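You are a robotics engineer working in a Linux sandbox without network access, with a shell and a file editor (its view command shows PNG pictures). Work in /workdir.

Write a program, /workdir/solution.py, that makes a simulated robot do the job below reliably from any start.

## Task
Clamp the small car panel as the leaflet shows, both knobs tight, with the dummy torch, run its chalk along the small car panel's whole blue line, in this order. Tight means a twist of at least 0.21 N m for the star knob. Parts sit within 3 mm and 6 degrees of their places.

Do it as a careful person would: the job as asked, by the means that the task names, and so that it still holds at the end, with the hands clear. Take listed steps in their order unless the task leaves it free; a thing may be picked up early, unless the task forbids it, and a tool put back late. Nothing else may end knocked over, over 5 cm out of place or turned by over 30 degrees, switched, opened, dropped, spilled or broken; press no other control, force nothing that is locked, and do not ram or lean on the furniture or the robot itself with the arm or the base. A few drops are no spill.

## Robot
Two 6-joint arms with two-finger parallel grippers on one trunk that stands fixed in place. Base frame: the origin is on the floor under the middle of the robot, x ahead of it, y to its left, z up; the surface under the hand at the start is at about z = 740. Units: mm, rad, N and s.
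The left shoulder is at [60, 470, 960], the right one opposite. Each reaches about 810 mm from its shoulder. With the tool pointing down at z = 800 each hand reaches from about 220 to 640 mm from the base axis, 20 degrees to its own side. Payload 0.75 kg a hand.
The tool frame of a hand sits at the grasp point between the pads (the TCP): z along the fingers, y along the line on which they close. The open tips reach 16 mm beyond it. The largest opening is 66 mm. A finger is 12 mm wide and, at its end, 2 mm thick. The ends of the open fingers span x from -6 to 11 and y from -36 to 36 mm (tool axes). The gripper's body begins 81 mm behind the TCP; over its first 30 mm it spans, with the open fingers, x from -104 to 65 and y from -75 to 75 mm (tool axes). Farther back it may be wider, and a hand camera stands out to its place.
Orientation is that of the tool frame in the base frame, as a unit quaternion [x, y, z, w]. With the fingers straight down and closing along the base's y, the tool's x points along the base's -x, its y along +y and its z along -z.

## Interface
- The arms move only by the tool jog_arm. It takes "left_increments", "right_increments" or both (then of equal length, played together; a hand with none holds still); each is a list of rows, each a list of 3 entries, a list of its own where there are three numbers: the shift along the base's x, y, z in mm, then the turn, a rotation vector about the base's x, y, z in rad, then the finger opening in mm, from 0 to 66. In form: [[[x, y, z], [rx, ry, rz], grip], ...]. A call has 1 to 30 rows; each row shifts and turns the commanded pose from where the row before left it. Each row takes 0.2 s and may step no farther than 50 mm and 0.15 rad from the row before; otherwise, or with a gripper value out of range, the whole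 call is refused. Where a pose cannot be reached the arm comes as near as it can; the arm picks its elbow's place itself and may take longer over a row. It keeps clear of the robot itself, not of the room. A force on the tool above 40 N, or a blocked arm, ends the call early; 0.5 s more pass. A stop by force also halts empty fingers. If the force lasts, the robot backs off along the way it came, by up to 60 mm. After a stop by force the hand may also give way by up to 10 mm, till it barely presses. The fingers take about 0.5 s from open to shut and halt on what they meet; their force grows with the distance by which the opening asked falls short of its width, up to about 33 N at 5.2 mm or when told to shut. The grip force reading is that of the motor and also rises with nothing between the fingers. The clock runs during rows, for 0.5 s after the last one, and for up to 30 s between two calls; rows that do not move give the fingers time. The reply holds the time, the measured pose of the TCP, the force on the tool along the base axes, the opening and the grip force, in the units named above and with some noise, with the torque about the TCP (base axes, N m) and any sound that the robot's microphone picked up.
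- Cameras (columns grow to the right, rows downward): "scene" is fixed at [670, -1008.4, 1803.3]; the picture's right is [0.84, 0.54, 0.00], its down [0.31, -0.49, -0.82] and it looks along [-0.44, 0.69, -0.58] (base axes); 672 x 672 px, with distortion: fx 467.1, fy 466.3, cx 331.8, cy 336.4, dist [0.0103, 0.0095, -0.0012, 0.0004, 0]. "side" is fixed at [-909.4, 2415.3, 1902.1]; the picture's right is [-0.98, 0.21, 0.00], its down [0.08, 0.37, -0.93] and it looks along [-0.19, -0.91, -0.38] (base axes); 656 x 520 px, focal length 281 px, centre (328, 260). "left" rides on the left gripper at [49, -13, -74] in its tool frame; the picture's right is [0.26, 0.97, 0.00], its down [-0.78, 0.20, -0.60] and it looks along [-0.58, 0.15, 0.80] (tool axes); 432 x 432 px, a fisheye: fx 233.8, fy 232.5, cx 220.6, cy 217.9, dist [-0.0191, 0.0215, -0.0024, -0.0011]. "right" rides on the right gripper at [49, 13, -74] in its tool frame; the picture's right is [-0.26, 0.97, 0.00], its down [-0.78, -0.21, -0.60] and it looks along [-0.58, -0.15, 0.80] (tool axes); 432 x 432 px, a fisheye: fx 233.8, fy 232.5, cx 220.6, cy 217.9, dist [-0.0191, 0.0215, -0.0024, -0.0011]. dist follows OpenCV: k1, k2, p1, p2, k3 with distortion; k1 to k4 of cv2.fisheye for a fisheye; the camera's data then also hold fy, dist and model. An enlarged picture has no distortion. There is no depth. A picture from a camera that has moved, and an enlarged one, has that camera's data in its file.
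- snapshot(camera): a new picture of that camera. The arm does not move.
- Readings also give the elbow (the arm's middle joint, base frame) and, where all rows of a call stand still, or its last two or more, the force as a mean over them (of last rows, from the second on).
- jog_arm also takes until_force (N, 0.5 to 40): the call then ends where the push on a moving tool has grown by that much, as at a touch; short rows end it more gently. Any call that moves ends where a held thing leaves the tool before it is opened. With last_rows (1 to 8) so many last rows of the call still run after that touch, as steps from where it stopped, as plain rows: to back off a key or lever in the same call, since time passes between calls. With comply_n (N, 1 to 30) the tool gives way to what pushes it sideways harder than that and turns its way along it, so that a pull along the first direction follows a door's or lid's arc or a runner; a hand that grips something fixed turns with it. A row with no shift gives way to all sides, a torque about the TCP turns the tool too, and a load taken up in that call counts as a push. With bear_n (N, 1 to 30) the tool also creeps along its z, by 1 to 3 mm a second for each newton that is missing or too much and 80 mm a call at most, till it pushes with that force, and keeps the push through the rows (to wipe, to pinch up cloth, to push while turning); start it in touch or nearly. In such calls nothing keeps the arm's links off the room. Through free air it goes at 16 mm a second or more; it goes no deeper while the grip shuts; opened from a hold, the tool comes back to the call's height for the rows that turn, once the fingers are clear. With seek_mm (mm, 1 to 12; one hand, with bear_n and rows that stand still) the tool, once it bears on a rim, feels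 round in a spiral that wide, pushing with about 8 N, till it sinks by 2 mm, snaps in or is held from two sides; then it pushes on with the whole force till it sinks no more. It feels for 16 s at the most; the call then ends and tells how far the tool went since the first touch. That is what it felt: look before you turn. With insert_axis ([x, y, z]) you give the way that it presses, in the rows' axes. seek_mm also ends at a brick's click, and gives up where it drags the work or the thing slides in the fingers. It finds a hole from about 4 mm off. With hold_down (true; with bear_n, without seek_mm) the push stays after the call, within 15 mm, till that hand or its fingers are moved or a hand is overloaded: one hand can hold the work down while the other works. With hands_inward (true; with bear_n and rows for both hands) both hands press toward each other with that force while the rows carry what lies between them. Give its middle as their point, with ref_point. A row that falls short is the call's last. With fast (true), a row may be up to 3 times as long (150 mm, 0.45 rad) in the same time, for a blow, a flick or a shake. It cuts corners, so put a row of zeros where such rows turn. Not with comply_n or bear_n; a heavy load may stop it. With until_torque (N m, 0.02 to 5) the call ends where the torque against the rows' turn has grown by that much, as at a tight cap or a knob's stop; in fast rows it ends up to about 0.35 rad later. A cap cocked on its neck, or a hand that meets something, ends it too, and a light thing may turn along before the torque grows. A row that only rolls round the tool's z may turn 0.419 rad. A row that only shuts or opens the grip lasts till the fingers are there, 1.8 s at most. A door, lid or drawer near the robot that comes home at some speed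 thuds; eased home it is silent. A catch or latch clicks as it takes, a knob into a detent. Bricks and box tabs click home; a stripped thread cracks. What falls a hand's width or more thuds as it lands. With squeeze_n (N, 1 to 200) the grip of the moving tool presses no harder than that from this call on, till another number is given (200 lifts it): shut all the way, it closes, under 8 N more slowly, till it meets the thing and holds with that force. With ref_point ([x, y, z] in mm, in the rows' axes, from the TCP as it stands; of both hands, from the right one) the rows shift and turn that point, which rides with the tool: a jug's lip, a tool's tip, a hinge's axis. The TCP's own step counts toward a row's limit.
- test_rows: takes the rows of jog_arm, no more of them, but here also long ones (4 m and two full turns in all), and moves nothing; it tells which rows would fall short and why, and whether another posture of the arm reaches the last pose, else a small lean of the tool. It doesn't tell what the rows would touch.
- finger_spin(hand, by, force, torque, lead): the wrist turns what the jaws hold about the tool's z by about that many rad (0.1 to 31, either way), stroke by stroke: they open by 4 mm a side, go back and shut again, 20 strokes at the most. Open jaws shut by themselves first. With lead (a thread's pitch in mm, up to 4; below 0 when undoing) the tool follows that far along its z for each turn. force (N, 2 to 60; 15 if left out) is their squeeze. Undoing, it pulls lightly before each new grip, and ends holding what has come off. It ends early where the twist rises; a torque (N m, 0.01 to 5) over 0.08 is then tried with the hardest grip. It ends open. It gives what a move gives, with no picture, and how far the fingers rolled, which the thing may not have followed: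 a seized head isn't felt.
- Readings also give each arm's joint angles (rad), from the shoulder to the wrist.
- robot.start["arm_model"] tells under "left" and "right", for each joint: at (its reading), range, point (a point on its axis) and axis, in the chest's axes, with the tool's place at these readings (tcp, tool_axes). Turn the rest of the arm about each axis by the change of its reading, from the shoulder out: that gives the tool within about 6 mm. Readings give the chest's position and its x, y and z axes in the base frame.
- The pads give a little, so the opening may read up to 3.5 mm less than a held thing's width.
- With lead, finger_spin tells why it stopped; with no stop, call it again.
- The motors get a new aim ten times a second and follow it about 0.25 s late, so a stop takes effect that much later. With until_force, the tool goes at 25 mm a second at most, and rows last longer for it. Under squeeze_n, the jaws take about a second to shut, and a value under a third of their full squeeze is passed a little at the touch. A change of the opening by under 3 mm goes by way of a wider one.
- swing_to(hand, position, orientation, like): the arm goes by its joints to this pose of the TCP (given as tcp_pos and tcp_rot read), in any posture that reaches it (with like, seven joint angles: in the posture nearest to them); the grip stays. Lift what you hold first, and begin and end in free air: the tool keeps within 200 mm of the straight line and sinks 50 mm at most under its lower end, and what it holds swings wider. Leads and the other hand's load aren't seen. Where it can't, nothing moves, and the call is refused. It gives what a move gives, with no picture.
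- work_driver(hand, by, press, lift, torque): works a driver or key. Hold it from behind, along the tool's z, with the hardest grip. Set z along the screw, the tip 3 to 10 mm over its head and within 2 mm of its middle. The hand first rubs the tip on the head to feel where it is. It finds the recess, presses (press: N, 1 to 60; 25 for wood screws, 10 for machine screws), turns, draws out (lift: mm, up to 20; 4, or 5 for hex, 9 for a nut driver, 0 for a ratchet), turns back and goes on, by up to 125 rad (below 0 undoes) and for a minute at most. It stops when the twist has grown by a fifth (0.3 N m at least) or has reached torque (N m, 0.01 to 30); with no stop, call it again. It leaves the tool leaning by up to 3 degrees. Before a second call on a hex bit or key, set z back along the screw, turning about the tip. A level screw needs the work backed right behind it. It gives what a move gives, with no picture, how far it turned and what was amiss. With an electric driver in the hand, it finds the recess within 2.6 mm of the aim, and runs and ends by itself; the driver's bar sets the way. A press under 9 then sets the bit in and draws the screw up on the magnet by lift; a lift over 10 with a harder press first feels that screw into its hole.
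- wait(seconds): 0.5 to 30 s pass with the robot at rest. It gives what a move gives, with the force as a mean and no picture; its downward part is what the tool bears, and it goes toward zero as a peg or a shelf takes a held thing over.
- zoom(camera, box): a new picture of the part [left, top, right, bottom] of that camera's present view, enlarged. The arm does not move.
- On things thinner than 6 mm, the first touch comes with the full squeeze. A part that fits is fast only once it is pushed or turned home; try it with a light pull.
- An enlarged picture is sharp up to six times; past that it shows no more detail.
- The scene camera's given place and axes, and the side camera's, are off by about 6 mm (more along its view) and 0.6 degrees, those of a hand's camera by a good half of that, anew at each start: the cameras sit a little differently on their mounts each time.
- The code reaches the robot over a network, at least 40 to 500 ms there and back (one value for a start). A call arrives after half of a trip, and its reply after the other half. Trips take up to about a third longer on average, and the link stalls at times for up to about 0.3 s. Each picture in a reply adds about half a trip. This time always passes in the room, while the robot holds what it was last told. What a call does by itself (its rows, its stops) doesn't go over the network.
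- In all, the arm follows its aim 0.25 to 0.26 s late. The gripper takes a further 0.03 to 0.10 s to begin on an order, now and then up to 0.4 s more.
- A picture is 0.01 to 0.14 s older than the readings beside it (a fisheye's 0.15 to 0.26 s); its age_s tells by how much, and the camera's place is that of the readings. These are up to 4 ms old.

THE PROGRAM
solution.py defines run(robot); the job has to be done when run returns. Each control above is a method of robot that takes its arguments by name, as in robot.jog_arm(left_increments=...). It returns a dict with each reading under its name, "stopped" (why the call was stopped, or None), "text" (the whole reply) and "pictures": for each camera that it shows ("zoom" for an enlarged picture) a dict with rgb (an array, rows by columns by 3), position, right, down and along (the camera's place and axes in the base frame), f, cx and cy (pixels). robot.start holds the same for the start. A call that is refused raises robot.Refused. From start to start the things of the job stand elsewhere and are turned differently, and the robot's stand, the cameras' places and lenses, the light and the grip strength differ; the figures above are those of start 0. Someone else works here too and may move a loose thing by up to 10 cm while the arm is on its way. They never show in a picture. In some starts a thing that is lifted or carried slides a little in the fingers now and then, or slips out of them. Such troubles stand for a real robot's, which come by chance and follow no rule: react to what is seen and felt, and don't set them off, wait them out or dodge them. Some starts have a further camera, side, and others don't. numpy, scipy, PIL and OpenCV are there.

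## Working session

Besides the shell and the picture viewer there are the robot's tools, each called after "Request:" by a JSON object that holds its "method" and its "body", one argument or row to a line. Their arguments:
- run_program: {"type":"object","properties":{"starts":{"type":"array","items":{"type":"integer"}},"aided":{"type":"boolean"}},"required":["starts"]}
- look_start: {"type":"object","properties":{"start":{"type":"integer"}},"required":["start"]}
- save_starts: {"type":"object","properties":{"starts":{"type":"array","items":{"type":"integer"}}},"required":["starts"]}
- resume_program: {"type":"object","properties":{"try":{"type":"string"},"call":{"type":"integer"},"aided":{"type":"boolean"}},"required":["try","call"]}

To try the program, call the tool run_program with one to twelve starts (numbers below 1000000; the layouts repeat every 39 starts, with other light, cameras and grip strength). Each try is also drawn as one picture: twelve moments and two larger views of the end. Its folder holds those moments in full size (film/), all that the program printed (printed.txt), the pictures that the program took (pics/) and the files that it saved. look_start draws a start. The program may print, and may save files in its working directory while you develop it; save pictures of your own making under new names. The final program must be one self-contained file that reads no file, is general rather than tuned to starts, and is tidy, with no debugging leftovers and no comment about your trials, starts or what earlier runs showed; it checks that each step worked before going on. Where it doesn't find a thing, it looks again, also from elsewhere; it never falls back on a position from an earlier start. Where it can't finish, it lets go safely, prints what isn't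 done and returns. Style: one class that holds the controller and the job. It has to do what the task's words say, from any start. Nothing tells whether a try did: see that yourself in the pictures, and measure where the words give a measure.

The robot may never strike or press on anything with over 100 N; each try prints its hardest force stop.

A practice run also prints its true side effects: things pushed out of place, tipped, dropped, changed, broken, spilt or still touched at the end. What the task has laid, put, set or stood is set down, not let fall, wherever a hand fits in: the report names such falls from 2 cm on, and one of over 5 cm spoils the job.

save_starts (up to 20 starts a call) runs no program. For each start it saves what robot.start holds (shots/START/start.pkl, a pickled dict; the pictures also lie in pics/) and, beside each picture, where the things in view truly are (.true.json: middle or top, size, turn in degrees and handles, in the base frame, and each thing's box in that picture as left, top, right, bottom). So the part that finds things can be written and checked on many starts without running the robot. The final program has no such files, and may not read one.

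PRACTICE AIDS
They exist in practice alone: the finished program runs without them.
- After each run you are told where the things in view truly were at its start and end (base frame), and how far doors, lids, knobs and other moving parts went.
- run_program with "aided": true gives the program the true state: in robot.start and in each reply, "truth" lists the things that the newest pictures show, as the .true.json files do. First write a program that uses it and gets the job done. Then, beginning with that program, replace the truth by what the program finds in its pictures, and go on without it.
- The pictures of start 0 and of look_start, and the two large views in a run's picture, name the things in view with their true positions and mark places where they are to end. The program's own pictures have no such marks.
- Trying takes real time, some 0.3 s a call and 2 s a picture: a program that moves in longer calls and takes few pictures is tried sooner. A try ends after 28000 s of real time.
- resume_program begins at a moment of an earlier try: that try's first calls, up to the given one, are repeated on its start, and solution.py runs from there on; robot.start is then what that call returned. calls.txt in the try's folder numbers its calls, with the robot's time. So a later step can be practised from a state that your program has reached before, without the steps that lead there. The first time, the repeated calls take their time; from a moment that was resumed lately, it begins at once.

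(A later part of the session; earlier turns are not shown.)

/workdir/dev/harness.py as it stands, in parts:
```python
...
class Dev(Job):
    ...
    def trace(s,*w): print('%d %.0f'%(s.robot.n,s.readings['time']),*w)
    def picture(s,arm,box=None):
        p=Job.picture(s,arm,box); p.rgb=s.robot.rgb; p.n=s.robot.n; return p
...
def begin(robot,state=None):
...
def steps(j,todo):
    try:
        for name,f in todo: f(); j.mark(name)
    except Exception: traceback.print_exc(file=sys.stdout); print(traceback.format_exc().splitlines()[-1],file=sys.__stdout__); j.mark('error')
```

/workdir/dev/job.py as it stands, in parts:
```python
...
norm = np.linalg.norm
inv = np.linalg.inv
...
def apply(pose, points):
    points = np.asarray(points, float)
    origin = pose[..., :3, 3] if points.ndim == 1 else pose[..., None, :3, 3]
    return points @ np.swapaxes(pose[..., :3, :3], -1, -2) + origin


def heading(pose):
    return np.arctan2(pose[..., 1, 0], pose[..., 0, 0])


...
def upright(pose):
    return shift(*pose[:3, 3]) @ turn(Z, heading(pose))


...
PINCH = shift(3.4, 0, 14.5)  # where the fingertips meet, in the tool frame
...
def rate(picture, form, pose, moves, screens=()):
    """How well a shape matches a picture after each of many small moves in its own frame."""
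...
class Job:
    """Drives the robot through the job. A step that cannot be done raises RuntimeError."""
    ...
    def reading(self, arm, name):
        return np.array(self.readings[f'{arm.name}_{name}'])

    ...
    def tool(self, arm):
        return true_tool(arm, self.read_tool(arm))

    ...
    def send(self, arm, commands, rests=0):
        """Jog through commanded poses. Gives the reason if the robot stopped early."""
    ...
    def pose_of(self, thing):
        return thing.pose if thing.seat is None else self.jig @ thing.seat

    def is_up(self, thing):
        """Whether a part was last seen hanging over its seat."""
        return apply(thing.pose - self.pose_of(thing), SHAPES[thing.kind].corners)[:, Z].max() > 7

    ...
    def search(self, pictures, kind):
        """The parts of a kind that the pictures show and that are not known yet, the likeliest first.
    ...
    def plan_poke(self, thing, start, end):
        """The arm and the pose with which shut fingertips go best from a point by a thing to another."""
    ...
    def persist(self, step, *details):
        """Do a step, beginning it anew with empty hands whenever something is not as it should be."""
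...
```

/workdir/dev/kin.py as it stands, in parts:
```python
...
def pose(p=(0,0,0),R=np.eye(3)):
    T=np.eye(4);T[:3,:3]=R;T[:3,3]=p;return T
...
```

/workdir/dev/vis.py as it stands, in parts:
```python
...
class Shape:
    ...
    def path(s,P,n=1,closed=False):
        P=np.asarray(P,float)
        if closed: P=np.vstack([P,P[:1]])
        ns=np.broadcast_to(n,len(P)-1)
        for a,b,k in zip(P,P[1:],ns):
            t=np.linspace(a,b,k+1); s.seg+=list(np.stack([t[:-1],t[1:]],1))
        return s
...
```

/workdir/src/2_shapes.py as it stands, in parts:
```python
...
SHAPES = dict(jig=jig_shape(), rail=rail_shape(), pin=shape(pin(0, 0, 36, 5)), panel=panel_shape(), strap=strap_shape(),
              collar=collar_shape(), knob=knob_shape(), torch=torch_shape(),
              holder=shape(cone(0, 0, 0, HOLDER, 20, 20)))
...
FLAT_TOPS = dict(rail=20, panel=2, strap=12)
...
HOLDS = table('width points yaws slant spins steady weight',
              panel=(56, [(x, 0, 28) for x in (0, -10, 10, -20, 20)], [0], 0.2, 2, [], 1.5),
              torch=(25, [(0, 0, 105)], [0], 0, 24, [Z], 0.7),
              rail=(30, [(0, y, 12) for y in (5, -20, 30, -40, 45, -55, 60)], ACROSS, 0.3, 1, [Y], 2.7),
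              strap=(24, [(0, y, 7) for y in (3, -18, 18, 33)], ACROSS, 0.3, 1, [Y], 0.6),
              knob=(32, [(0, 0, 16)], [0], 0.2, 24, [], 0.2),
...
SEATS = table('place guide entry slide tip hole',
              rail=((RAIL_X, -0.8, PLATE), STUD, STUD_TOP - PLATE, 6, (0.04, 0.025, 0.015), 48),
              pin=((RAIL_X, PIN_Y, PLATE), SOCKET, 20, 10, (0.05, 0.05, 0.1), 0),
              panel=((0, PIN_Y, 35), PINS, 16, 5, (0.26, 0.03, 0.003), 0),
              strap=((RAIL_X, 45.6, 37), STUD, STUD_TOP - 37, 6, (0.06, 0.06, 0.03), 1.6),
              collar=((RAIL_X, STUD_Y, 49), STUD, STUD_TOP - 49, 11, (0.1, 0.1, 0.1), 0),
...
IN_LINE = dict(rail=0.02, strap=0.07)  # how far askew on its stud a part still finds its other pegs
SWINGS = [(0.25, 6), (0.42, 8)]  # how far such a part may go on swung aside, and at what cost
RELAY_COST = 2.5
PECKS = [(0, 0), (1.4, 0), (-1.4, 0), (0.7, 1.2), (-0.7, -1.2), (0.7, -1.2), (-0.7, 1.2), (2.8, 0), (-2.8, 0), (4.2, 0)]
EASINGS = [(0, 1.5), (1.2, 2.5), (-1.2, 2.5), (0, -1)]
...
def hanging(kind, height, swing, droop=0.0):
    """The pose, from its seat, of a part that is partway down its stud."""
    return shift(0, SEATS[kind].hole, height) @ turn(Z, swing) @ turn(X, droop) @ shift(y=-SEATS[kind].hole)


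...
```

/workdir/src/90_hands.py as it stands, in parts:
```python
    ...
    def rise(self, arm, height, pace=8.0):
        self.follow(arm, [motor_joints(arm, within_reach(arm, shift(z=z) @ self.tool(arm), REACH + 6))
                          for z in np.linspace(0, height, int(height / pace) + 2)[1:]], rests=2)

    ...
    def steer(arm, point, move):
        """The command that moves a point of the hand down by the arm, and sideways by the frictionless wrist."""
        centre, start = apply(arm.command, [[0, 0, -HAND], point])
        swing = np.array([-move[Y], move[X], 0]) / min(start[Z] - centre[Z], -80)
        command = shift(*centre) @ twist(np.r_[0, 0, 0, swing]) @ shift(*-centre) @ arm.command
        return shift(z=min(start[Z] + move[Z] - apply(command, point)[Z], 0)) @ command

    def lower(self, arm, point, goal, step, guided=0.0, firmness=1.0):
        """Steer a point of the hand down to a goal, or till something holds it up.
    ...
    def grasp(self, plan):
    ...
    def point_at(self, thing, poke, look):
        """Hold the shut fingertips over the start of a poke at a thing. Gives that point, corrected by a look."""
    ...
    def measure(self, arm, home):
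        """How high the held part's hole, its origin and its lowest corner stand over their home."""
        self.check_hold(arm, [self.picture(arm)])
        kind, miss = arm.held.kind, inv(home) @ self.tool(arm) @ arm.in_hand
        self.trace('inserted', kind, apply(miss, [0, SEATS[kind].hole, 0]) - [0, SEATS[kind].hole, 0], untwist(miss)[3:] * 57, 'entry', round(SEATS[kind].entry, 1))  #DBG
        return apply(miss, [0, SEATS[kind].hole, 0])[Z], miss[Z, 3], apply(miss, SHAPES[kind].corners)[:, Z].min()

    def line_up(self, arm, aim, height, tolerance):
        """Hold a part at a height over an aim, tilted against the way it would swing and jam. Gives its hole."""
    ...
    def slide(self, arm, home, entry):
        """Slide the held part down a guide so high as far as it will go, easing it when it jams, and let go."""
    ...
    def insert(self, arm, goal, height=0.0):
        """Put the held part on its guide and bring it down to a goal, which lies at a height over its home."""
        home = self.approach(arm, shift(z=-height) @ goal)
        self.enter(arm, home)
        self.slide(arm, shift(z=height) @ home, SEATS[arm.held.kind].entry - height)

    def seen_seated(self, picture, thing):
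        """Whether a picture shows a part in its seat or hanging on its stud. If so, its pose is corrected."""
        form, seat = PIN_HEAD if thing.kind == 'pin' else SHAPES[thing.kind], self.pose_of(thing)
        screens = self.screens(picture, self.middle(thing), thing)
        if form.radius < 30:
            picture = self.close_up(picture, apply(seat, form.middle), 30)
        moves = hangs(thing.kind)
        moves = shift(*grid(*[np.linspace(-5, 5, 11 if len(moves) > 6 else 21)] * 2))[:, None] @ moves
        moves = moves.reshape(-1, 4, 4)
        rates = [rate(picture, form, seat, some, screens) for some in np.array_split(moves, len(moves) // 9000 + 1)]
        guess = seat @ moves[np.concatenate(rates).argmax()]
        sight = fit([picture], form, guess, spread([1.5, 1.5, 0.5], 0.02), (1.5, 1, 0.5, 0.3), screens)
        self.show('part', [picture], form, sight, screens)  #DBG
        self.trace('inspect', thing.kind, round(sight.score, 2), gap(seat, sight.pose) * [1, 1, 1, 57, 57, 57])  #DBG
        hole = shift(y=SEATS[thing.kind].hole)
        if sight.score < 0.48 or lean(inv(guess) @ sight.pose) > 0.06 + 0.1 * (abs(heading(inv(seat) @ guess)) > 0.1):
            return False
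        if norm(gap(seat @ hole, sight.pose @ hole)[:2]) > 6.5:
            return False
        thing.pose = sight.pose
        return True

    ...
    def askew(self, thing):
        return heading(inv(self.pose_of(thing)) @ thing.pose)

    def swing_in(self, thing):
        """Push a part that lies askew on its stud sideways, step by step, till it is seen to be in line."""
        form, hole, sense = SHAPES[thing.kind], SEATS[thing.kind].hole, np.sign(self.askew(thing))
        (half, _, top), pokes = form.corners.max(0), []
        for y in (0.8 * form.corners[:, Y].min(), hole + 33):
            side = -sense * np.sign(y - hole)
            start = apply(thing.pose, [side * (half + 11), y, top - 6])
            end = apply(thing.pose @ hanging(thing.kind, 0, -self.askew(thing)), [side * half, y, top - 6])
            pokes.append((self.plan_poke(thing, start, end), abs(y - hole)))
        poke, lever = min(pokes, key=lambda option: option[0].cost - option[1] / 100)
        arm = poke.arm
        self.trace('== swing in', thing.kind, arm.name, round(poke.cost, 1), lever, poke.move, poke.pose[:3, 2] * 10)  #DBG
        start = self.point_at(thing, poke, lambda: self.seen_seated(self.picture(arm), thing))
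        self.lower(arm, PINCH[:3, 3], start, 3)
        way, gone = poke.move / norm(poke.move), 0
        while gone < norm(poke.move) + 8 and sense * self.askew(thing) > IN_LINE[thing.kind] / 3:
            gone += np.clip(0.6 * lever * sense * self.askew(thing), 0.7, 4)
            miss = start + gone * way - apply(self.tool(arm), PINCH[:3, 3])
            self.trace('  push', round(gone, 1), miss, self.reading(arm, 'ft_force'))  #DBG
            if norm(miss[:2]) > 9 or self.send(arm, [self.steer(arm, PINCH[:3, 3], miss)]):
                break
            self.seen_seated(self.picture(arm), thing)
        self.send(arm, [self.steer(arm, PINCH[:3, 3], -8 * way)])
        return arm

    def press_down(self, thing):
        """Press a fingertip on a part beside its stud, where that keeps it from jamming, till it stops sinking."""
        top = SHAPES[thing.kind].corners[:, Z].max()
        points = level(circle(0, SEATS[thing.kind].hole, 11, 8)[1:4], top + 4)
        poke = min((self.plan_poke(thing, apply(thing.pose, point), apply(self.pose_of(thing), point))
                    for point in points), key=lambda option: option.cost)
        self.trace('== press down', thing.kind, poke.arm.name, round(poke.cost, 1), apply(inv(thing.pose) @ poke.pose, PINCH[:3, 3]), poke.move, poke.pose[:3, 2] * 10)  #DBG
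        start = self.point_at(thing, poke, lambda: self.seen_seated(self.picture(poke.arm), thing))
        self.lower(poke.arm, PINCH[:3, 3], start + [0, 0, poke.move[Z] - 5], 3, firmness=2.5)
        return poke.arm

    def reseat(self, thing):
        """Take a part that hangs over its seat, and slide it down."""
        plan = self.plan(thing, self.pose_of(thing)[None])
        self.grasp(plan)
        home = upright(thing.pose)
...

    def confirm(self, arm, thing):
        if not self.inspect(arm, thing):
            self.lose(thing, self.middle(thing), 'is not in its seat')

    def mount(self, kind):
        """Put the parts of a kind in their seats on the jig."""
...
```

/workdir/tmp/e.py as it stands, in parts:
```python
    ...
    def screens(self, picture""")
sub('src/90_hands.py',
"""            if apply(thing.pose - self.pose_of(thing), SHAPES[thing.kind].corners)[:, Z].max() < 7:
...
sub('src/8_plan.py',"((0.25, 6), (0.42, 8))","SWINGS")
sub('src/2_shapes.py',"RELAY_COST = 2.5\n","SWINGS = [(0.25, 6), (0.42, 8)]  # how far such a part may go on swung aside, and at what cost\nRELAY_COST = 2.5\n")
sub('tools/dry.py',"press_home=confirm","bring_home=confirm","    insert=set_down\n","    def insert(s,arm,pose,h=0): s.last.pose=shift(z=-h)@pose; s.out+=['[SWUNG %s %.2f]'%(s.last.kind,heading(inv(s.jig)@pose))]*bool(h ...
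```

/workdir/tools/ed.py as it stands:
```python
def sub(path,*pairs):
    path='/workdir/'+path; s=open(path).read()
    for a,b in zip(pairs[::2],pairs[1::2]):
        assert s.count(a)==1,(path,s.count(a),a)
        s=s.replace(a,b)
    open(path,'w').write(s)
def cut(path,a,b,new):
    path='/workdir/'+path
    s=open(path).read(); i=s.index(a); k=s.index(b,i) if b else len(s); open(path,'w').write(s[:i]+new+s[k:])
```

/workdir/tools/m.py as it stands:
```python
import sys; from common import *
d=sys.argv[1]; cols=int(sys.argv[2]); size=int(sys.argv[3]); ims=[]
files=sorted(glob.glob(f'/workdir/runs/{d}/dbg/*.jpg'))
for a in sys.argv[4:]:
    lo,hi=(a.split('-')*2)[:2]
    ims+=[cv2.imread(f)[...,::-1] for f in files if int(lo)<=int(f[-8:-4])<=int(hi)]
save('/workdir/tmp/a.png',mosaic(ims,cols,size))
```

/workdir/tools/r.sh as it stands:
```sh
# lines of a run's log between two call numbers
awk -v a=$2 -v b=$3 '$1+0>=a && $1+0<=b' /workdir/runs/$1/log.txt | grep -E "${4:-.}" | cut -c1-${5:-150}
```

```bash
cd /workdir && cat > tmp/e1.py <<'EOF'
import sys; sys.path.insert(0,'tools')
from ed import *
f='src/90_hands.py'
cut(f,'    def swing_in(self','    def confirm(self','''    def swing_in(self, thing):
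        """Push the long end of a part that lies askew on its stud, step by step, till it is seen to be in line."""
        corners, sense = SHAPES[thing.kind].corners, np.sign(self.askew(thing))
        spot = np.array([sense * corners[:, X].max(), 0.75 * corners[:, Y].min(), FLAT_TOPS[thing.kind] - 5])
        lever = SEATS[thing.kind].hole - spot[Y]
        poke = self.plan_poke(thing, apply(thing.pose, spot + [11 * sense, 0, 0]),
                              apply(thing.pose @ hanging(thing.kind, 0, -self.askew(thing)), spot))
        arm = poke.arm
        self.trace('== swing in', thing.kind, arm.name, round(poke.cost, 1), lever, poke.move, poke.pose[:3, 2] * 10)  #DBG
        start = self.point_at(thing, poke, lambda: self.seen_seated(self.picture(arm), thing))
        self.lower(arm, PINCH[:3, 3], start, 3)
        way, gone, seen = poke.move / norm(poke.move), 0, True
        while gone < norm(poke.move) + (8 if seen else -6) and sense * self.askew(thing) > IN_LINE[thing.kind] / 3:
            gone += np.clip(0.6 * lever * sense * self.askew(thing), 0.7, 4)
            miss = start + gone * way - apply(self.tool(arm), PINCH[:3, 3])
            self.trace('  push', round(gone, 1), miss, self.reading(arm, 'ft_force'))  #DBG
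            if norm(miss[:2]) > 9 or self.send(arm, [self.steer(arm, PINCH[:3, 3], miss)]):
                break
            seen = self.seen_seated(self.picture(arm), thing)
        self.send(arm, [self.steer(arm, PINCH[:3, 3], -8 * way)])
        self.rise(arm, 55)
        return arm

    def press_down(self, thing):
        """Press a fingertip on the heel of a part that is cocked on its stud, which levels it, till it stops sinking."""
        heel = SHAPES[thing.kind].corners.max(0) * [0, 1, 1] + [0, -5.5, 4]
        poke = self.plan_poke(thing, apply(thing.pose, heel), apply(self.pose_of(thing), heel))
        self.trace('== press down', thing.kind, poke.arm.name, round(poke.cost, 1), poke.move, poke.pose[:3, 2] * 10)  #DBG
        start = self.point_at(thing, poke, lambda: self.seen_seated(self.picture(poke.arm), thing))
        self.lower(poke.arm, PINCH[:3, 3], start + [0, 0, poke.move[Z] - 5], 3, 0, 1 + 2 * HOLDS[thing.kind].weight)
        self.rise(poke.arm, 55)
        return poke.arm

    def reseat(self, plan):
        """Take a part that hangs over its seat, put it in line, and slide it down."""
        arm, thing = plan.arm, plan.thing
        self.grasp(plan)
        home = upright(thing.pose) @ hanging(thing.kind, 0, 0 if self.in_line(thing) else -self.askew(thing))
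        home[Z, 3] = self.pose_of(thing)[Z, 3]
        self.line_up(arm, home, self.measure(arm, home)[0] + 3, np.inf)
        self.slide(arm, home, SEATS[thing.kind].entry)
        return arm

    def bring_home(self, thing):
        """Get a part that hangs over its seat all the way down. Raises LookupError if it stays up."""
        for _ in range(6):
            if not self.is_up(thing):
                return
            plan = self.plan(thing, self.pose_of(thing)[None])
            if thing.kind not in IN_LINE or plan.direct and plan.cost < 40:
                arm = self.reseat(plan)
            else:
                arm = self.press_down(thing) if self.in_line(thing) else self.swing_in(thing)
            self.confirm(arm, thing)
        raise LookupError(f'the {thing.kind} hangs over its seat')

''')
sub(f,'''        return heading(inv(self.pose_of(thing)) @ thing.pose)
''','''        return heading(inv(self.pose_of(thing)) @ thing.pose)

    def in_line(self, thing):
        return abs(self.askew(thing)) < IN_LINE.get(thing.kind, np.inf)
''','''        moves = moves.reshape(-1, 4, 4)
        rates = [rate(picture, form, seat, some, screens) for some in np.array_split(moves, len(moves) // 9000 + 1)]
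        guess = seat @ moves[np.concatenate(rates).argmax()]
''','''        last = thing.pose if self.is_up(thing) else seat
        moves = inv(last) @ seat @ moves.reshape(-1, 4, 4)
        rates = [rate(picture, form, last, some, screens) for some in np.array_split(moves, len(moves) // 9000 + 1)]
        guess = last @ moves[np.concatenate(rates).argmax()]
''')
sub('src/2_shapes.py','SWINGS = [(0.25, 6), (0.42, 8)]','SWINGS = [(0.25, 10), (0.42, 12)]')
EOF
python3 tmp/e1.py && sh build.sh && cat tools/ed.py | head -20; sed -n '/def swing_in/,/def mount/p' src/90_hands.py | grep -c def
cat > dev/press.py <<'EOF'
import sys; sys.path.insert(0,'/workdir/dev')
from harness import *
job.SWINGS[:]=[(0.42,-20)]
def run(robot):
    j=begin(robot,'041_start22/mark_parts.pkl')
    def home(thing):
        for _ in range(5):
            if not j.is_up(thing): return
            j.confirm(j.press_down(thing) if j.in_line(thing) else j.swing_in(thing),thing)
        if j.is_up(thing): Job.bring_home(j,thing)
    j.bring_home=home
    steps(j,[('rail',lambda:j.mount('rail')),('strap',lambda:j.mount('strap')),('clear',j.withdraw)])
EOF
cp dev/press.py solution.py
```

```text
def sub(path,*pairs):
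    path='/workdir/'+path; s=open(path).read()
    for a,b in zip(pairs[::2],pairs[1::2]):
        assert s.count(a)==1,(path,s.count(a),a)
        s=s.replace(a,b)
    open(path,'w').write(s)
def cut(path,a,b,new):
    path='/workdir/'+path
    s=open(path).read(); i=s.index(a); k=s.index(b,i) if b else len(s); open(path,'w').write(s[:i]+new+s[k:])
6
```

Request:
{"method": "resume_program", "body": {
  "try": "041_start22",
  "call": 61,
  "aided": true
}}

```text
start 22: the program ran to its end; ended at 301 s after 125 calls; force stops 0; side effects: tj rail1 is still touched; picture: runs/042_start22/film.png
truly, at the start (base frame, mm): trim jig middle [490.0, -24.0, 777.0], turned -6.0 degrees; jig rail middle [456.0, 370.0, 756.0], turned -104.0 degrees; locating pin middle [379.0, 348.0, 763.0], turned -14.0 degrees; jig rail middle [438.0, 297.0, 756.0], turned -104.0 degrees; locating pin middle [463.0, 204.0, 763.0], turned -14.0 degrees; small car panel middle [583.0, 266.0, 771.0], turned -104.0 degrees; jig strap middle [390.0, -309.0, 751.0], turned 1.0 degrees; jig strap middle [427.0, -195.0, 746.0], turned -51.0 degrees; thrust collar middle [511.0, -396.0, 749.0], turned -65.0 degrees; star knob middle [314.0, -339.0, 751.0], turned 73.0 degrees; star knob middle [663.0, -309.0, 751.0], turned -120.0 degrees; dummy torch middle [554.0, -375.0, 810.0], turned -90.0 degrees; blue clamp tray middle [470.0, -335.0, 772.0], turned -90.0 degrees; blue panel tray middle [486.0, 290.0, 749.0], turned -104.0 degrees; black hose middle [408.0, -695.0, 744.0]; black plug middle [543.0, -745.0, 749.0], turned -90.0 degrees
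truly, at the end (base frame, mm): trim jig middle [490.0, -24.0, 777.0], turned -6.0 degrees; jig rail middle [456.0, 370.0, 756.0], turned -104.0 degrees; locating pin middle [379.0, 348.0, 763.0], turned -14.0 degrees; jig rail middle [572.0, -25.0, 853.0], turned -29.0 degrees; locating pin middle [463.0, 204.0, 763.0], turned -14.0 degrees; small car panel middle [583.0, 266.0, 771.0], turned -104.0 degrees; jig strap middle [427.0, -195.0, 746.0], turned -51.0 degrees; dummy torch middle [554.0, -375.0, 810.0], turned -90.0 degrees; jig leaflet middle [823.0, 37.0, 873.0], turned -94.0 degrees; blue panel tray middle [486.0, 290.0, 749.0], turned -104.0 degrees; blue clamp tray middle [470.0, -335.0, 772.0], turned -90.0 degrees
LookupError: the rail would not go on
```

```bash
cd /workdir; grep -vE "lower|route|hover" runs/042_start22/log.txt | cut -c1-140 | head -50; sh tools/r.sh 041_start22 100 135 'guide|inserted|held' 140 | head
```

```text
resume: time 130.9 saved 130.9
61 131 == plan rail left 4.0 tilt -23 [-0.0, 0.0, -0.0] [431.  299.  743.5] 0 [460.   0. 755.] False
66 146 locate rail 0.84 [ 0.6 -0.3  2.8 -0.1 -0.3 -0.2]
71 153 locate rail 0.84 [ 0.3 -0.2  0.2 -0.   0.1 -0. ]
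77 160 gripped 29.4 [-1.1 -0.2 -1. ]
79 162 held rail 0.81 [-0.2  0.2  0.2 -0.2 -0.4  0.4] w 29.4 5
82 171 held rail 0.81 [-0.4  0.2  0.  -0.2 -0.4  0.4] w 29.4 3
89 181 == plan rail right 0.5 tilt 41 [0.0, -0.0, -0.0] [460.6   0.9 755. ] 0 [567.1 -25.3 790.2] True
94 193 locate rail 0.86 [ 0.8  0.   2.3 -0.2 -0.   0.1]
98 198 locate rail 0.81 [ 0.6  1.2 -0.1 -0.2 -0.  -0.2]
106 207 gripped 29.7 [-2.  -0.8 -1. ]
108 209 held rail 0.76 [-0.1 -0.1 -0.5  0.2 -0.2  0.2] w 29.7 1
111 214 held rail 0.78 [-0.1 -0.1 -0.4  0.2 -0.2  0.2] w 29.7 2
111 214 guide 0.6 43 [-0.3  1.   0.3] jig 0.79 [1.9 3.2 0.5]
125 231 held rail 0.76 [-0.3 -0.2 -0.4  0.1 -4.1  0.1] w 29.7 3
125 231 inserted rail [-0.   1.2 58.8] [ 1.8 -0.9  0.1] entry 57.8
135 243 held rail 0.78 [-0.3 -0.2 -0.4  0.1 -4.7  0.1] w 29.8 2
135 243 inserted rail [ 0.1 -0.3 58.3] [-1.5 -0.7  0. ] entry 57.8
146 254 held rail 0.78 [-0.3 -0.2 -0.4  0.1 -5.1  0.1] w 29.7 0
146 254 inserted rail [-0.9  1.7 58.4] [-2.2 -0.9  0.4] entry 57.8
157 267 held rail 0.78 [-0.4 -0.2 -0.4  0.1 -6.8  0.1] w 29.7 2
157 267 inserted rail [ 0.4  0.5 58.5] [-0.4 -0.7  0.1] entry 57.8
173 283 held rail 0.74 [ -1.   -0.2  -0.6   0.1 -16.5   0.1] w 29.6 5
173 283 inserted rail [-1.4  1.3 59.6] [ 7.4 -0.7 -0.3] entry 57.8
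184 296 held rail 0.76 [ -1.   -0.2  -0.6   0.  -20.3   0. ] w 29.7 1
184 296 inserted rail [-0.9  0.5 59.4] [ 7.5  0.1 -0.2] entry 57.8
Traceback (most recent call last):
  File "/workdir/dev/harness.py", line 60, in steps
    for name,f in todo: f(); j.mark(name)
                        ~^^
  File "solution.py", line 12, in <lambda>
    steps(j,[('rail',lambda:j.mount('rail')),('strap',lambda:j.mount('strap')),('clear',j.withdraw)])
                            ~~~~~~~^^^^^^^^
  File "/workdir/dev/job.py", line 1989, in mount
    self.insert(plan.arm, upright(plan.goal), pair.perch)
    ~~~~~~~~~~~^^^^^^^^^^^^^^^^^^^^^^^^^^^^^^^^^^^^^^^^^^
  File "/workdir/dev/job.py", line 1852, in insert
    self.enter(arm, home)
    ~~~~~~~~~~^^^^^^^^^^^
  File "/workdir/dev/job.py", line 1833, in enter
    self.back_off(arm, f'the {arm.held.kind} would not go on')
    ~~~~~~~~~~~~~^^^^^^^^^^^^^^^^^^^^^^^^^^^^^^^^^^^^^^^^^^^^^
  File "/workdir/dev/job.py", line 1646, in back_off
    raise LookupError(words)
LookupError: the rail would not go on
186 301 MARK error real 241 cpu 9
107 207 held rail 0.75 [-0.9 -0.1  1.  -0.  -0.1 -0.1] w 29.7 2
110 212 held rail 0.77 [-1.  -0.1  1.  -0.1 -0.1 -0.2] w 29.7 1
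110 212 guide 0.62 44 [-0.1  1.7  0.3] jig 0.79 [2.3 2.8 0.2]
127 234 held rail 0.77 [-1.3 -0.1  1.1 -0.1 -4.  -0.1] w 29.7 7
127 234 inserted rail [ 0.6  1.9 59. ] [ 2.1 -1.2 -0. ] entry 57.8
```

```bash
cd /workdir && ls runs/042_start22/dbg | grep jpg | tr '\n' ' '; python3 tools/m.py 042_start22 3 560 110-146; sh tools/r.sh 041_start22 127 175 'guide|inserted' 140 | head; sh tools/r.sh 042_start22 111 135 '' 110
```

```text
0066.jpg 0071.jpg 0079.jpg 0082.jpg 0094.jpg 0098.jpg 0108.jpg 0110.jpg 0111.jpg 0125.jpg 0135.jpg 0146.jpg 0157.jpg 0173.jpg 0184.jpg 127 234 inserted rail [ 0.6  1.9 59. ] [ 2.1 -1.2 -0. ] entry 57.8
140 249 inserted rail [ 1.  -2.6 50.7] [-2.  -0.4 -0.5] entry 57.8
147 256 inserted rail [ 2.2 -2.  -0.7] [ 0.2 -0.4 -0.3] entry 57.8
111 214 held rail 0.78 [-0.1 -0.1 -0.4  0.2 -0.2  0.2] w 29.7 2
111 214 guide 0.6 43 [-0.3  1.   0.3] jig 0.79 [1.9 3.2 0.5]
113 219   hover [ 1.5  1.8 -0. ] [0. 0. 0.] [ 0.2 -0.  -0.1]
114 221   hover [-2.9 -2.7 -2.3] [ 1.4  1.6 -0. ] [ 0.2  0.2 -0.2]
115 222   hover [ 0.7 -1.1  5.2] [-0.3 -0.  -1.4] [ 0.4 -0.2 -0.1]
115 222   lower [ 0.7 -1.1 -6.8] [0. 0.] [ 3.2 -0.1  0.6]
116 223   lower [-0.5 -0.9 -6.6] [-1.4  1.2] [ 3.4 -0.1 -0.8]
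117 224   lower [-0.6 -1.  -6.4] [0.4 2.3] [ 0.8 -0.9  1. ]
118 225   lower [-0.2 -0.7 -5. ] [0.6 1.8] [1.6 0.1 1.2]
119 226   lower [ 0.3 -0.8 -4.5] [1.1 2.3] [ 3.5 -0.   1.7]
120 227   lower [ 0.1 -0.6 -4.3] [1.9 2.8] [3.5 0.3 2.7]
121 228   lower [ 0.  -0.5 -4.1] [1.2 4.2] [ 0.4 -0.2  2. ]
122 229   lower [-0.5 -0.2 -3.9] [2.8 5.3] [ 1.8 -0.1  3.6]
123 230   lower [-0.2 -0.2 -3.9] [2.4 6.7] [-4.4 -0.2  3.2]
124 231   lower [-0.3 -0.1 -3.9] [2.3 8.2] [-5.2  0.2  3.1]
125 231 held rail 0.76 [-0.3 -0.2 -0.4  0.1 -4.1  0.1] w 29.7 3
125 231 inserted rail [-0.   1.2 58.8] [ 1.8 -0.9  0.1] entry 57.8
127 235   hover [1.4 1.2 3.9] [-0.3 -0.  -1.4] [0.1 0.  0.1]
128 237   hover [ 0.8 -0.3  1.6] [0.9 1.1 2.2] [ 0.8 -0.3 -0.1]
128 237   lower [  0.8  -0.3 -10.4] [0. 0.] [-3.8 -0.7 -2. ]
129 238   lower [-0.1 -0.2 -8.8] [ 0.9 -0.1] [-0.  -0.4 -1.1]
130 239   lower [-0.7 -0.4 -9.2] [2.  1.4] [ 0.1 -0.1  0. ]
131 240   lower [-0.3 -0.6 -6.5] [1.4 0.1] [ 2.8  0.1 -0.6]
132 241   lower [-0.4 -0.7 -6.4] [2.2 1.5] [-3.6 -0.6  0.7]
133 242   lower [-0.4 -0.6 -6.4] [1.9 3. ] [-3.6 -0.6  0.3]
134 243   lower [-0.8 -0.6 -6.1] [4.  3.9] [2.9 0.4 2.4]
135 243 held rail 0.78 [-0.3 -0.2 -0.4  0.1 -4.7  0.1] w 29.8 2
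135 243 inserted rail [ 0.1 -0.3 58.3] [-1.5 -0.7  0. ] entry 57.8
```

View /workdir/tmp/a.png

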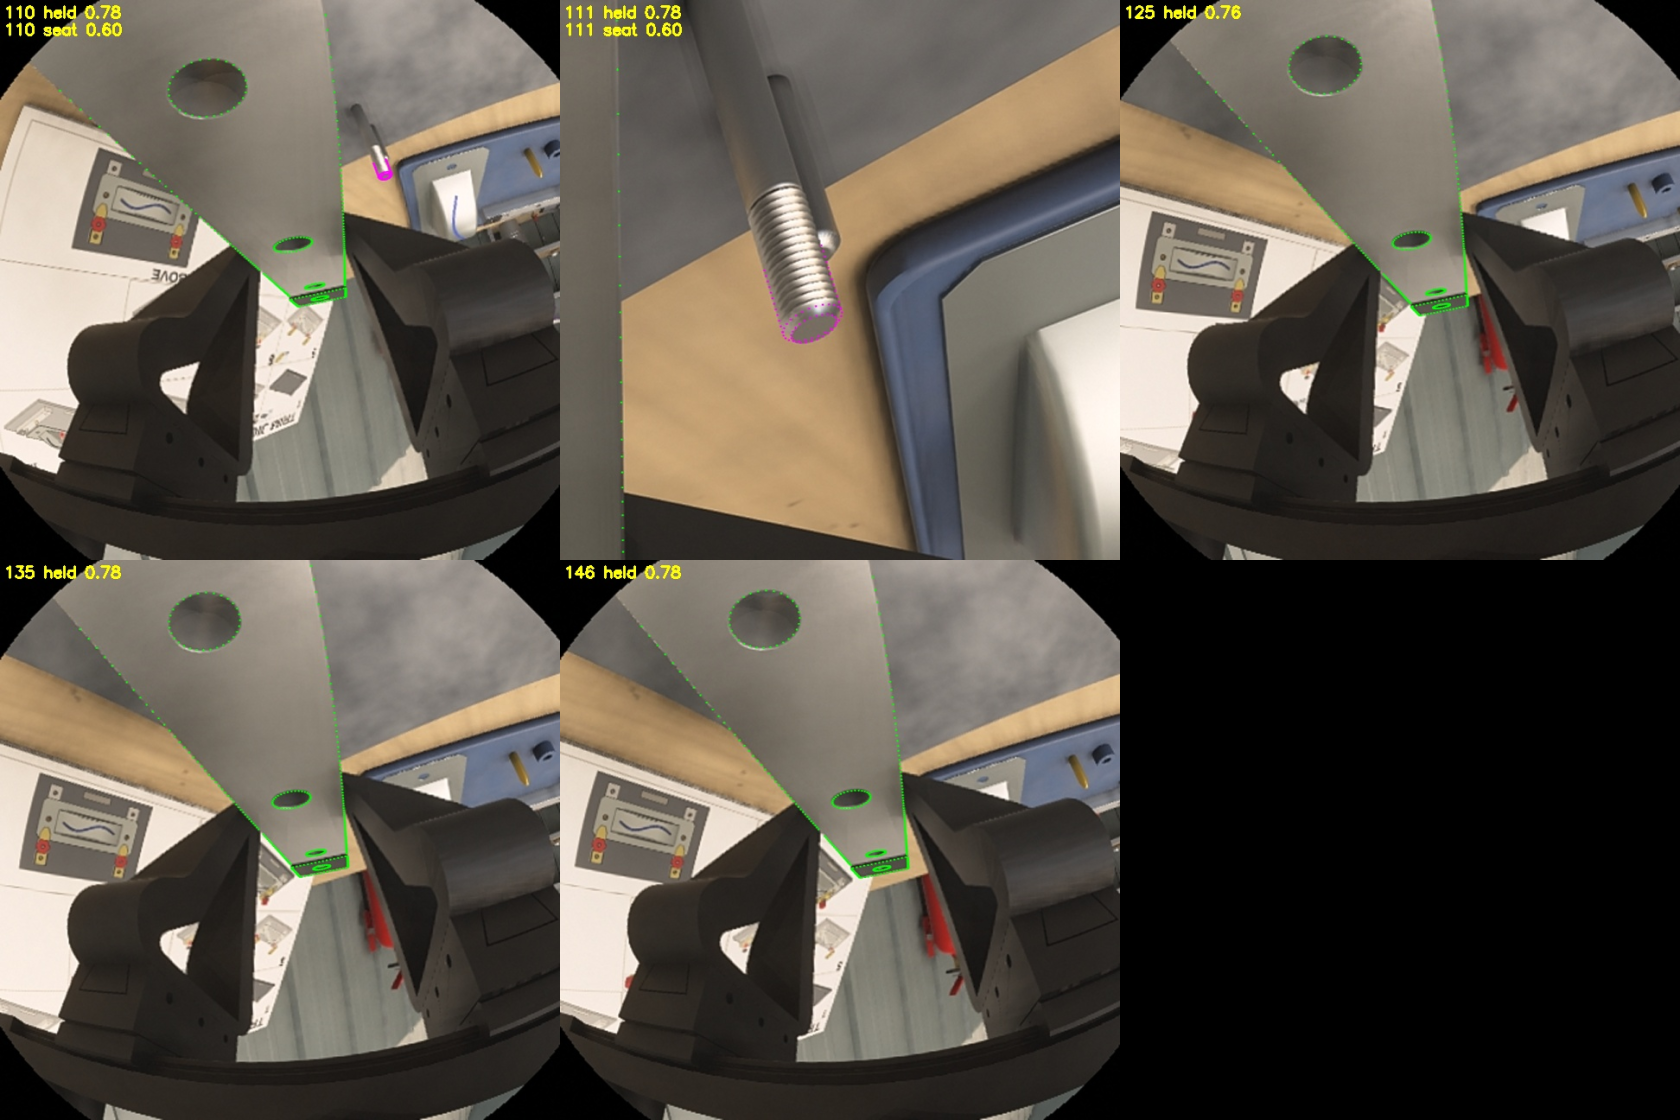

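```bash
cd /workdir && cat > tools/pecks.py <<'EOF'
import re,glob,sys,collections
st=collections.defaultdict(list)
for f in sorted(glob.glob('runs/0[345]*/log.txt')):
    if f[5:8]<sys.argv[1]: continue
    cur=None;tilt=None
    for l in open(f):
        m=re.search(r'== plan (\w+) .* tilt (-?\d+)',l)
        if m: tilt=int(m[2])
        if ' guide ' in l: cur=[]
        m=re.search(r'inserted (\w+) \[([^\]]*)\].*entry ([\d.]+)',l)
        if m and cur is not None:
            v=[float(x) for x in m[2].split()]; e=float(m[3]); cur.append((v[0],v[1],round(v[2]-e,1)))
            if v[2]<e-3.2: st[m[1]].append((f[5:16],tilt,cur)); cur=None
        if 'would not go on' in l and 'trying' in l: print(f,l.strip(),tilt,cur)
for k,v in st.items():
    print(k,collections.Counter(len(c) for _,_,c in v))
    for r,t,c in v:
        if len(c)>2 or (k=='rail' and len(c)>1): print('   ',r,t,c)
EOF
python3 tools/pecks.py 030 | cut -c1-220
```

```text
runs/036_start56/log.txt the rail would not go on; trying again 50 [(1.2, 3.1, 2.3)]
runs/038_start20/log.txt the rail would not go on; trying again 18 [(-1.9, 1.8, 0.4), (-0.7, -0.4, 0.3), (-0.8, 1.8, 0.6), (0.5, 0.6, 0.5), (-1.1, 0.3, 0.5)]
runs/038_start20/log.txt the rail would not go on; trying again 23 [(-1.4, 1.3, 0.0), (0.3, -0.9, -0.4), (-1.1, 2.9, 0.4), (1.2, 0.7, 0.1), (-2.0, 1.3, 0.6), (-0.7, 0.0, 0.5)]
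knob Counter({1: 17, 8: 3, 2: 3, 3: 2, 6: 1, 7: 1, 5: 1})
    030_start11 27 [(-0.9, 0.0, 0.9), (-0.4, 0.3, -0.1), (-2.2, -0.1, -6.2)]
    031_start1/ 41 [(0.4, -0.6, 2.5), (-0.0, 0.4, -1.3), (0.5, 0.6, 0.9), (1.1, -2.7, 0.4), (0.7, 0.7, -1.8), (0.9, -1.3, 1.8), (1.8, -0.1, -0.7), (-0.6, 1.7, -8.5)]
    031_start1/ 18 [(0.0, 1.7, 3.5), (-0.6, 0.4, -0.8), (-1.3, -0.3, -7.4)]
    031_start13 41 [(0.5, 1.1, 2.6), (0.7, -0.0, -1.0), (-0.3, -0.2, 0.6), (1.2, -0.3, -0.6), (-1.1, 2.5, 1.0), (0.2, -1.7, -9.2)]
    031_start17 36 [(-0.2, 0.9, 1.8), (-0.0, 1.0, -0.5), (0.4, -2.8, 1.2), (2.8, -0.2, 0.2), (-0.6, 1.1, -1.7), (0.2, -1.2, 1.6), (2.0, 1.0, -0.1), (-1.3, 0.8, -9.4)]
    031_start17 41 [(-0.9, -0.6, 1.2), (0.9, -2.0, -0.2), (-0.4, -1.8, -0.1), (-1.3, -2.4, 0.1), (1.3, -1.4, 0.0), (0.9, -1.8, 0.1), (-0.2, -4.6, -9.1)]
    031_start4/ 32 [(0.3, 0.7, -0.2), (-0.2, 1.2, -0.7), (0.5, -0.3, 1.5), (3.1, -0.9, -0.1), (-0.4, 1.9, -9.2)]
    031_start5/ 50 [(2.1, -0.8, 1.5), (0.3, -0.2, -1.0), (0.6, -1.2, 0.9), (-1.6, -0.8, 0.0), (2.4, 1.6, -0.6), (-0.7, -0.4, 0.6), (0.2, -2.3, -0.1), (1.3, 2.9, -8.9)]
torch Counter({1: 13})
rail Counter({1: 40, 2: 8, 3: 1, 6: 1})
    031_start1/ 9 [(-0.9, 0.3, 0.5), (-1.1, 0.2, -56.9)]
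    031_start1/ 45 [(0.8, 0.3, 2.8), (-1.4, 0.7, 0.3), (-0.7, 1.8, -57.8)]
    031_start17 50 [(0.7, 0.0, 2.1), (-0.6, -0.1, -57.9)]
    031_start8/ 41 [(3.0, -3.1, 1.3), (2.7, 8.0, 4.5), (-0.2, -7.3, 3.7), (2.0, 0.3, 0.0), (4.8, 5.1, 0.0), (-0.8, 5.0, -4.1)]
    035_start5/ 36 [(0.4, 1.9, 0.7), (0.1, -1.1, -5.3)]
    036_start48 36 [(0.3, 0.3, -0.5), (0.8, -1.4, -5.8)]
    036_start49 18 [(-1.1, 1.6, 1.0), (0.2, -1.1, -5.6)]
    036_start56 45 [(-2.4, 0.2, 3.7), (-0.3, 1.7, -6.5)]
    036_start7/ 27 [(0.1, 0.7, 0.7), (0.8, -1.8, -6.7)]
    041_start22 41 [(0.6, 1.9, 1.2), (1.0, -2.6, -7.1)]
pin Counter({1: 39, 4: 1, 2: 1, 5: 1})
    031_start5/ 5 [(0.7, 0.9, 0.7), (-1.3, -0.1, -0.2), (0.2, 0.0, -0.1), (1.0, 1.4, -19.7)]
    038_start20 0 [(-0.0, -0.1, -0.6), (-1.9, 0.6, 0.6), (2.1, 0.2, 0.3), (-0.8, -1.1, 0.2), (-0.5, -0.6, -4.9)]
panel Counter({1: 18, 3: 1})
    031_start5/ 50 [(24.1, -31.4, 5.9), (-1.9, -1.4, -2.5), (-0.8, -0.6, -16.9)]
strap Counter({1: 27, 2: 3})
collar Counter({1: 24, 3: 4})
    035_start13 32 [(0.5, -1.1, -1.6), (0.3, -0.8, -1.4), (1.9, 0.8, -5.9)]
    035_start13 45 [(-0.8, 0.2, -0.2), (0.3, 0.1, -0.3), (-0.7, -1.0, -4.1)]
    036_start56 41 [(-0.3, -1.3, -1.4), (0.2, 1.3, -2.8), (0.4, 3.0, -6.2)]
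    038_start21 45 [(0.2, 0.0, -1.3), (-0.1, -0.9, -1.3), (-0.2, 0.5, -5.8)]
```

```bash
cd /workdir && cat > tmp/e1.py <<'EOF'
import sys; sys.path.insert(0,'tools')
from ed import *
sub('src/2_shapes.py','[(0, 0), (1.4, 0), (-1.4, 0), (0.7, 1.2), (-0.7, -1.2), (0.7, -1.2), (-0.7, 1.2), (2.8, 0), (-2.8, 0), (4.2, 0)]','[(0, 0), (1.4, 0), (-1.4, 0), (2.8, 0), (0.7, 1.2), (0.7, -1.2), (-0.7, -1.2), (-0.7, 1.2), (-2.8, 0), (4.2, 0)]')
EOF
python3 tmp/e1.py && sh build.sh
cat > dev/press.py <<'EOF'
import sys; sys.path.insert(0,'/workdir/dev')
from harness import *
job.SWINGS[:]=[(0.42,-20)]
def run(robot):
    j=begin(robot,'041_start22/mark_parts.pkl')
    def home(thing):
        if j.robot.n>650: raise RuntimeError('enough')
        for _ in range(5):
            if not j.is_up(thing): return
            j.confirm(j.press_down(thing) if j.in_line(thing) else j.swing_in(thing),thing)
        if j.is_up(thing): Job.bring_home(j,thing)
    j.bring_home=home
    steps(j,[('rail',lambda:j.persist(j.mount,'rail')),('strap',lambda:j.persist(j.mount,'strap')),('clear',j.withdraw)])
EOF
cp dev/press.py solution.py
```

```text
(no output)
```

Request:
{"method": "resume_program", "body": {
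  "try": "041_start22",
  "call": 61,
  "aided": true
}}

```text
start 22: the program ran to its end; ended at 874 s after 550 calls; force stops 0; side effects: none; picture: runs/043_start22/film.png
truly, at the start (base frame, mm): trim jig middle [490.0, -24.0, 777.0], turned -6.0 degrees; jig rail middle [456.0, 370.0, 756.0], turned -104.0 degrees; locating pin middle [379.0, 348.0, 763.0], turned -14.0 degrees; jig rail middle [438.0, 297.0, 756.0], turned -104.0 degrees; locating pin middle [463.0, 204.0, 763.0], turned -14.0 degrees; small car panel middle [583.0, 266.0, 771.0], turned -104.0 degrees; jig strap middle [390.0, -309.0, 751.0], turned 1.0 degrees; jig strap middle [427.0, -195.0, 746.0], turned -51.0 degrees; thrust collar middle [511.0, -396.0, 749.0], turned -65.0 degrees; star knob middle [314.0, -339.0, 751.0], turned 73.0 degrees; star knob middle [663.0, -309.0, 751.0], turned -120.0 degrees; dummy torch middle [554.0, -375.0, 810.0], turned -90.0 degrees; blue clamp tray middle [470.0, -335.0, 772.0], turned -90.0 degrees; blue panel tray middle [486.0, 290.0, 749.0], turned -104.0 degrees; black hose middle [408.0, -695.0, 744.0]; black plug middle [543.0, -745.0, 749.0], turned -90.0 degrees
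truly, at the end (base frame, mm): trim jig middle [490.0, -24.0, 777.0], turned -6.0 degrees; jig rail middle [389.0, -15.0, 766.0], turned -6.0 degrees; jig rail middle [592.0, -34.0, 766.0], turned -5.0 degrees; locating pin middle [463.0, 204.0, 763.0], turned -14.0 degrees; small car panel middle [583.0, 266.0, 771.0], turned -104.0 degrees; jig strap middle [596.0, 12.0, 789.0], turned -29.0 degrees; jig strap middle [393.0, 32.0, 782.0], turned -5.0 degrees; star knob middle [314.0, -339.0, 751.0], turned 73.0 degrees; dummy torch middle [554.0, -375.0, 810.0], turned -90.0 degrees; blue clamp tray middle [470.0, -335.0, 772.0], turned -90.0 degrees; black hose middle [408.0, -695.0, 744.0]; blue panel tray middle [486.0, 290.0, 749.0], turned -104.0 degrees
```

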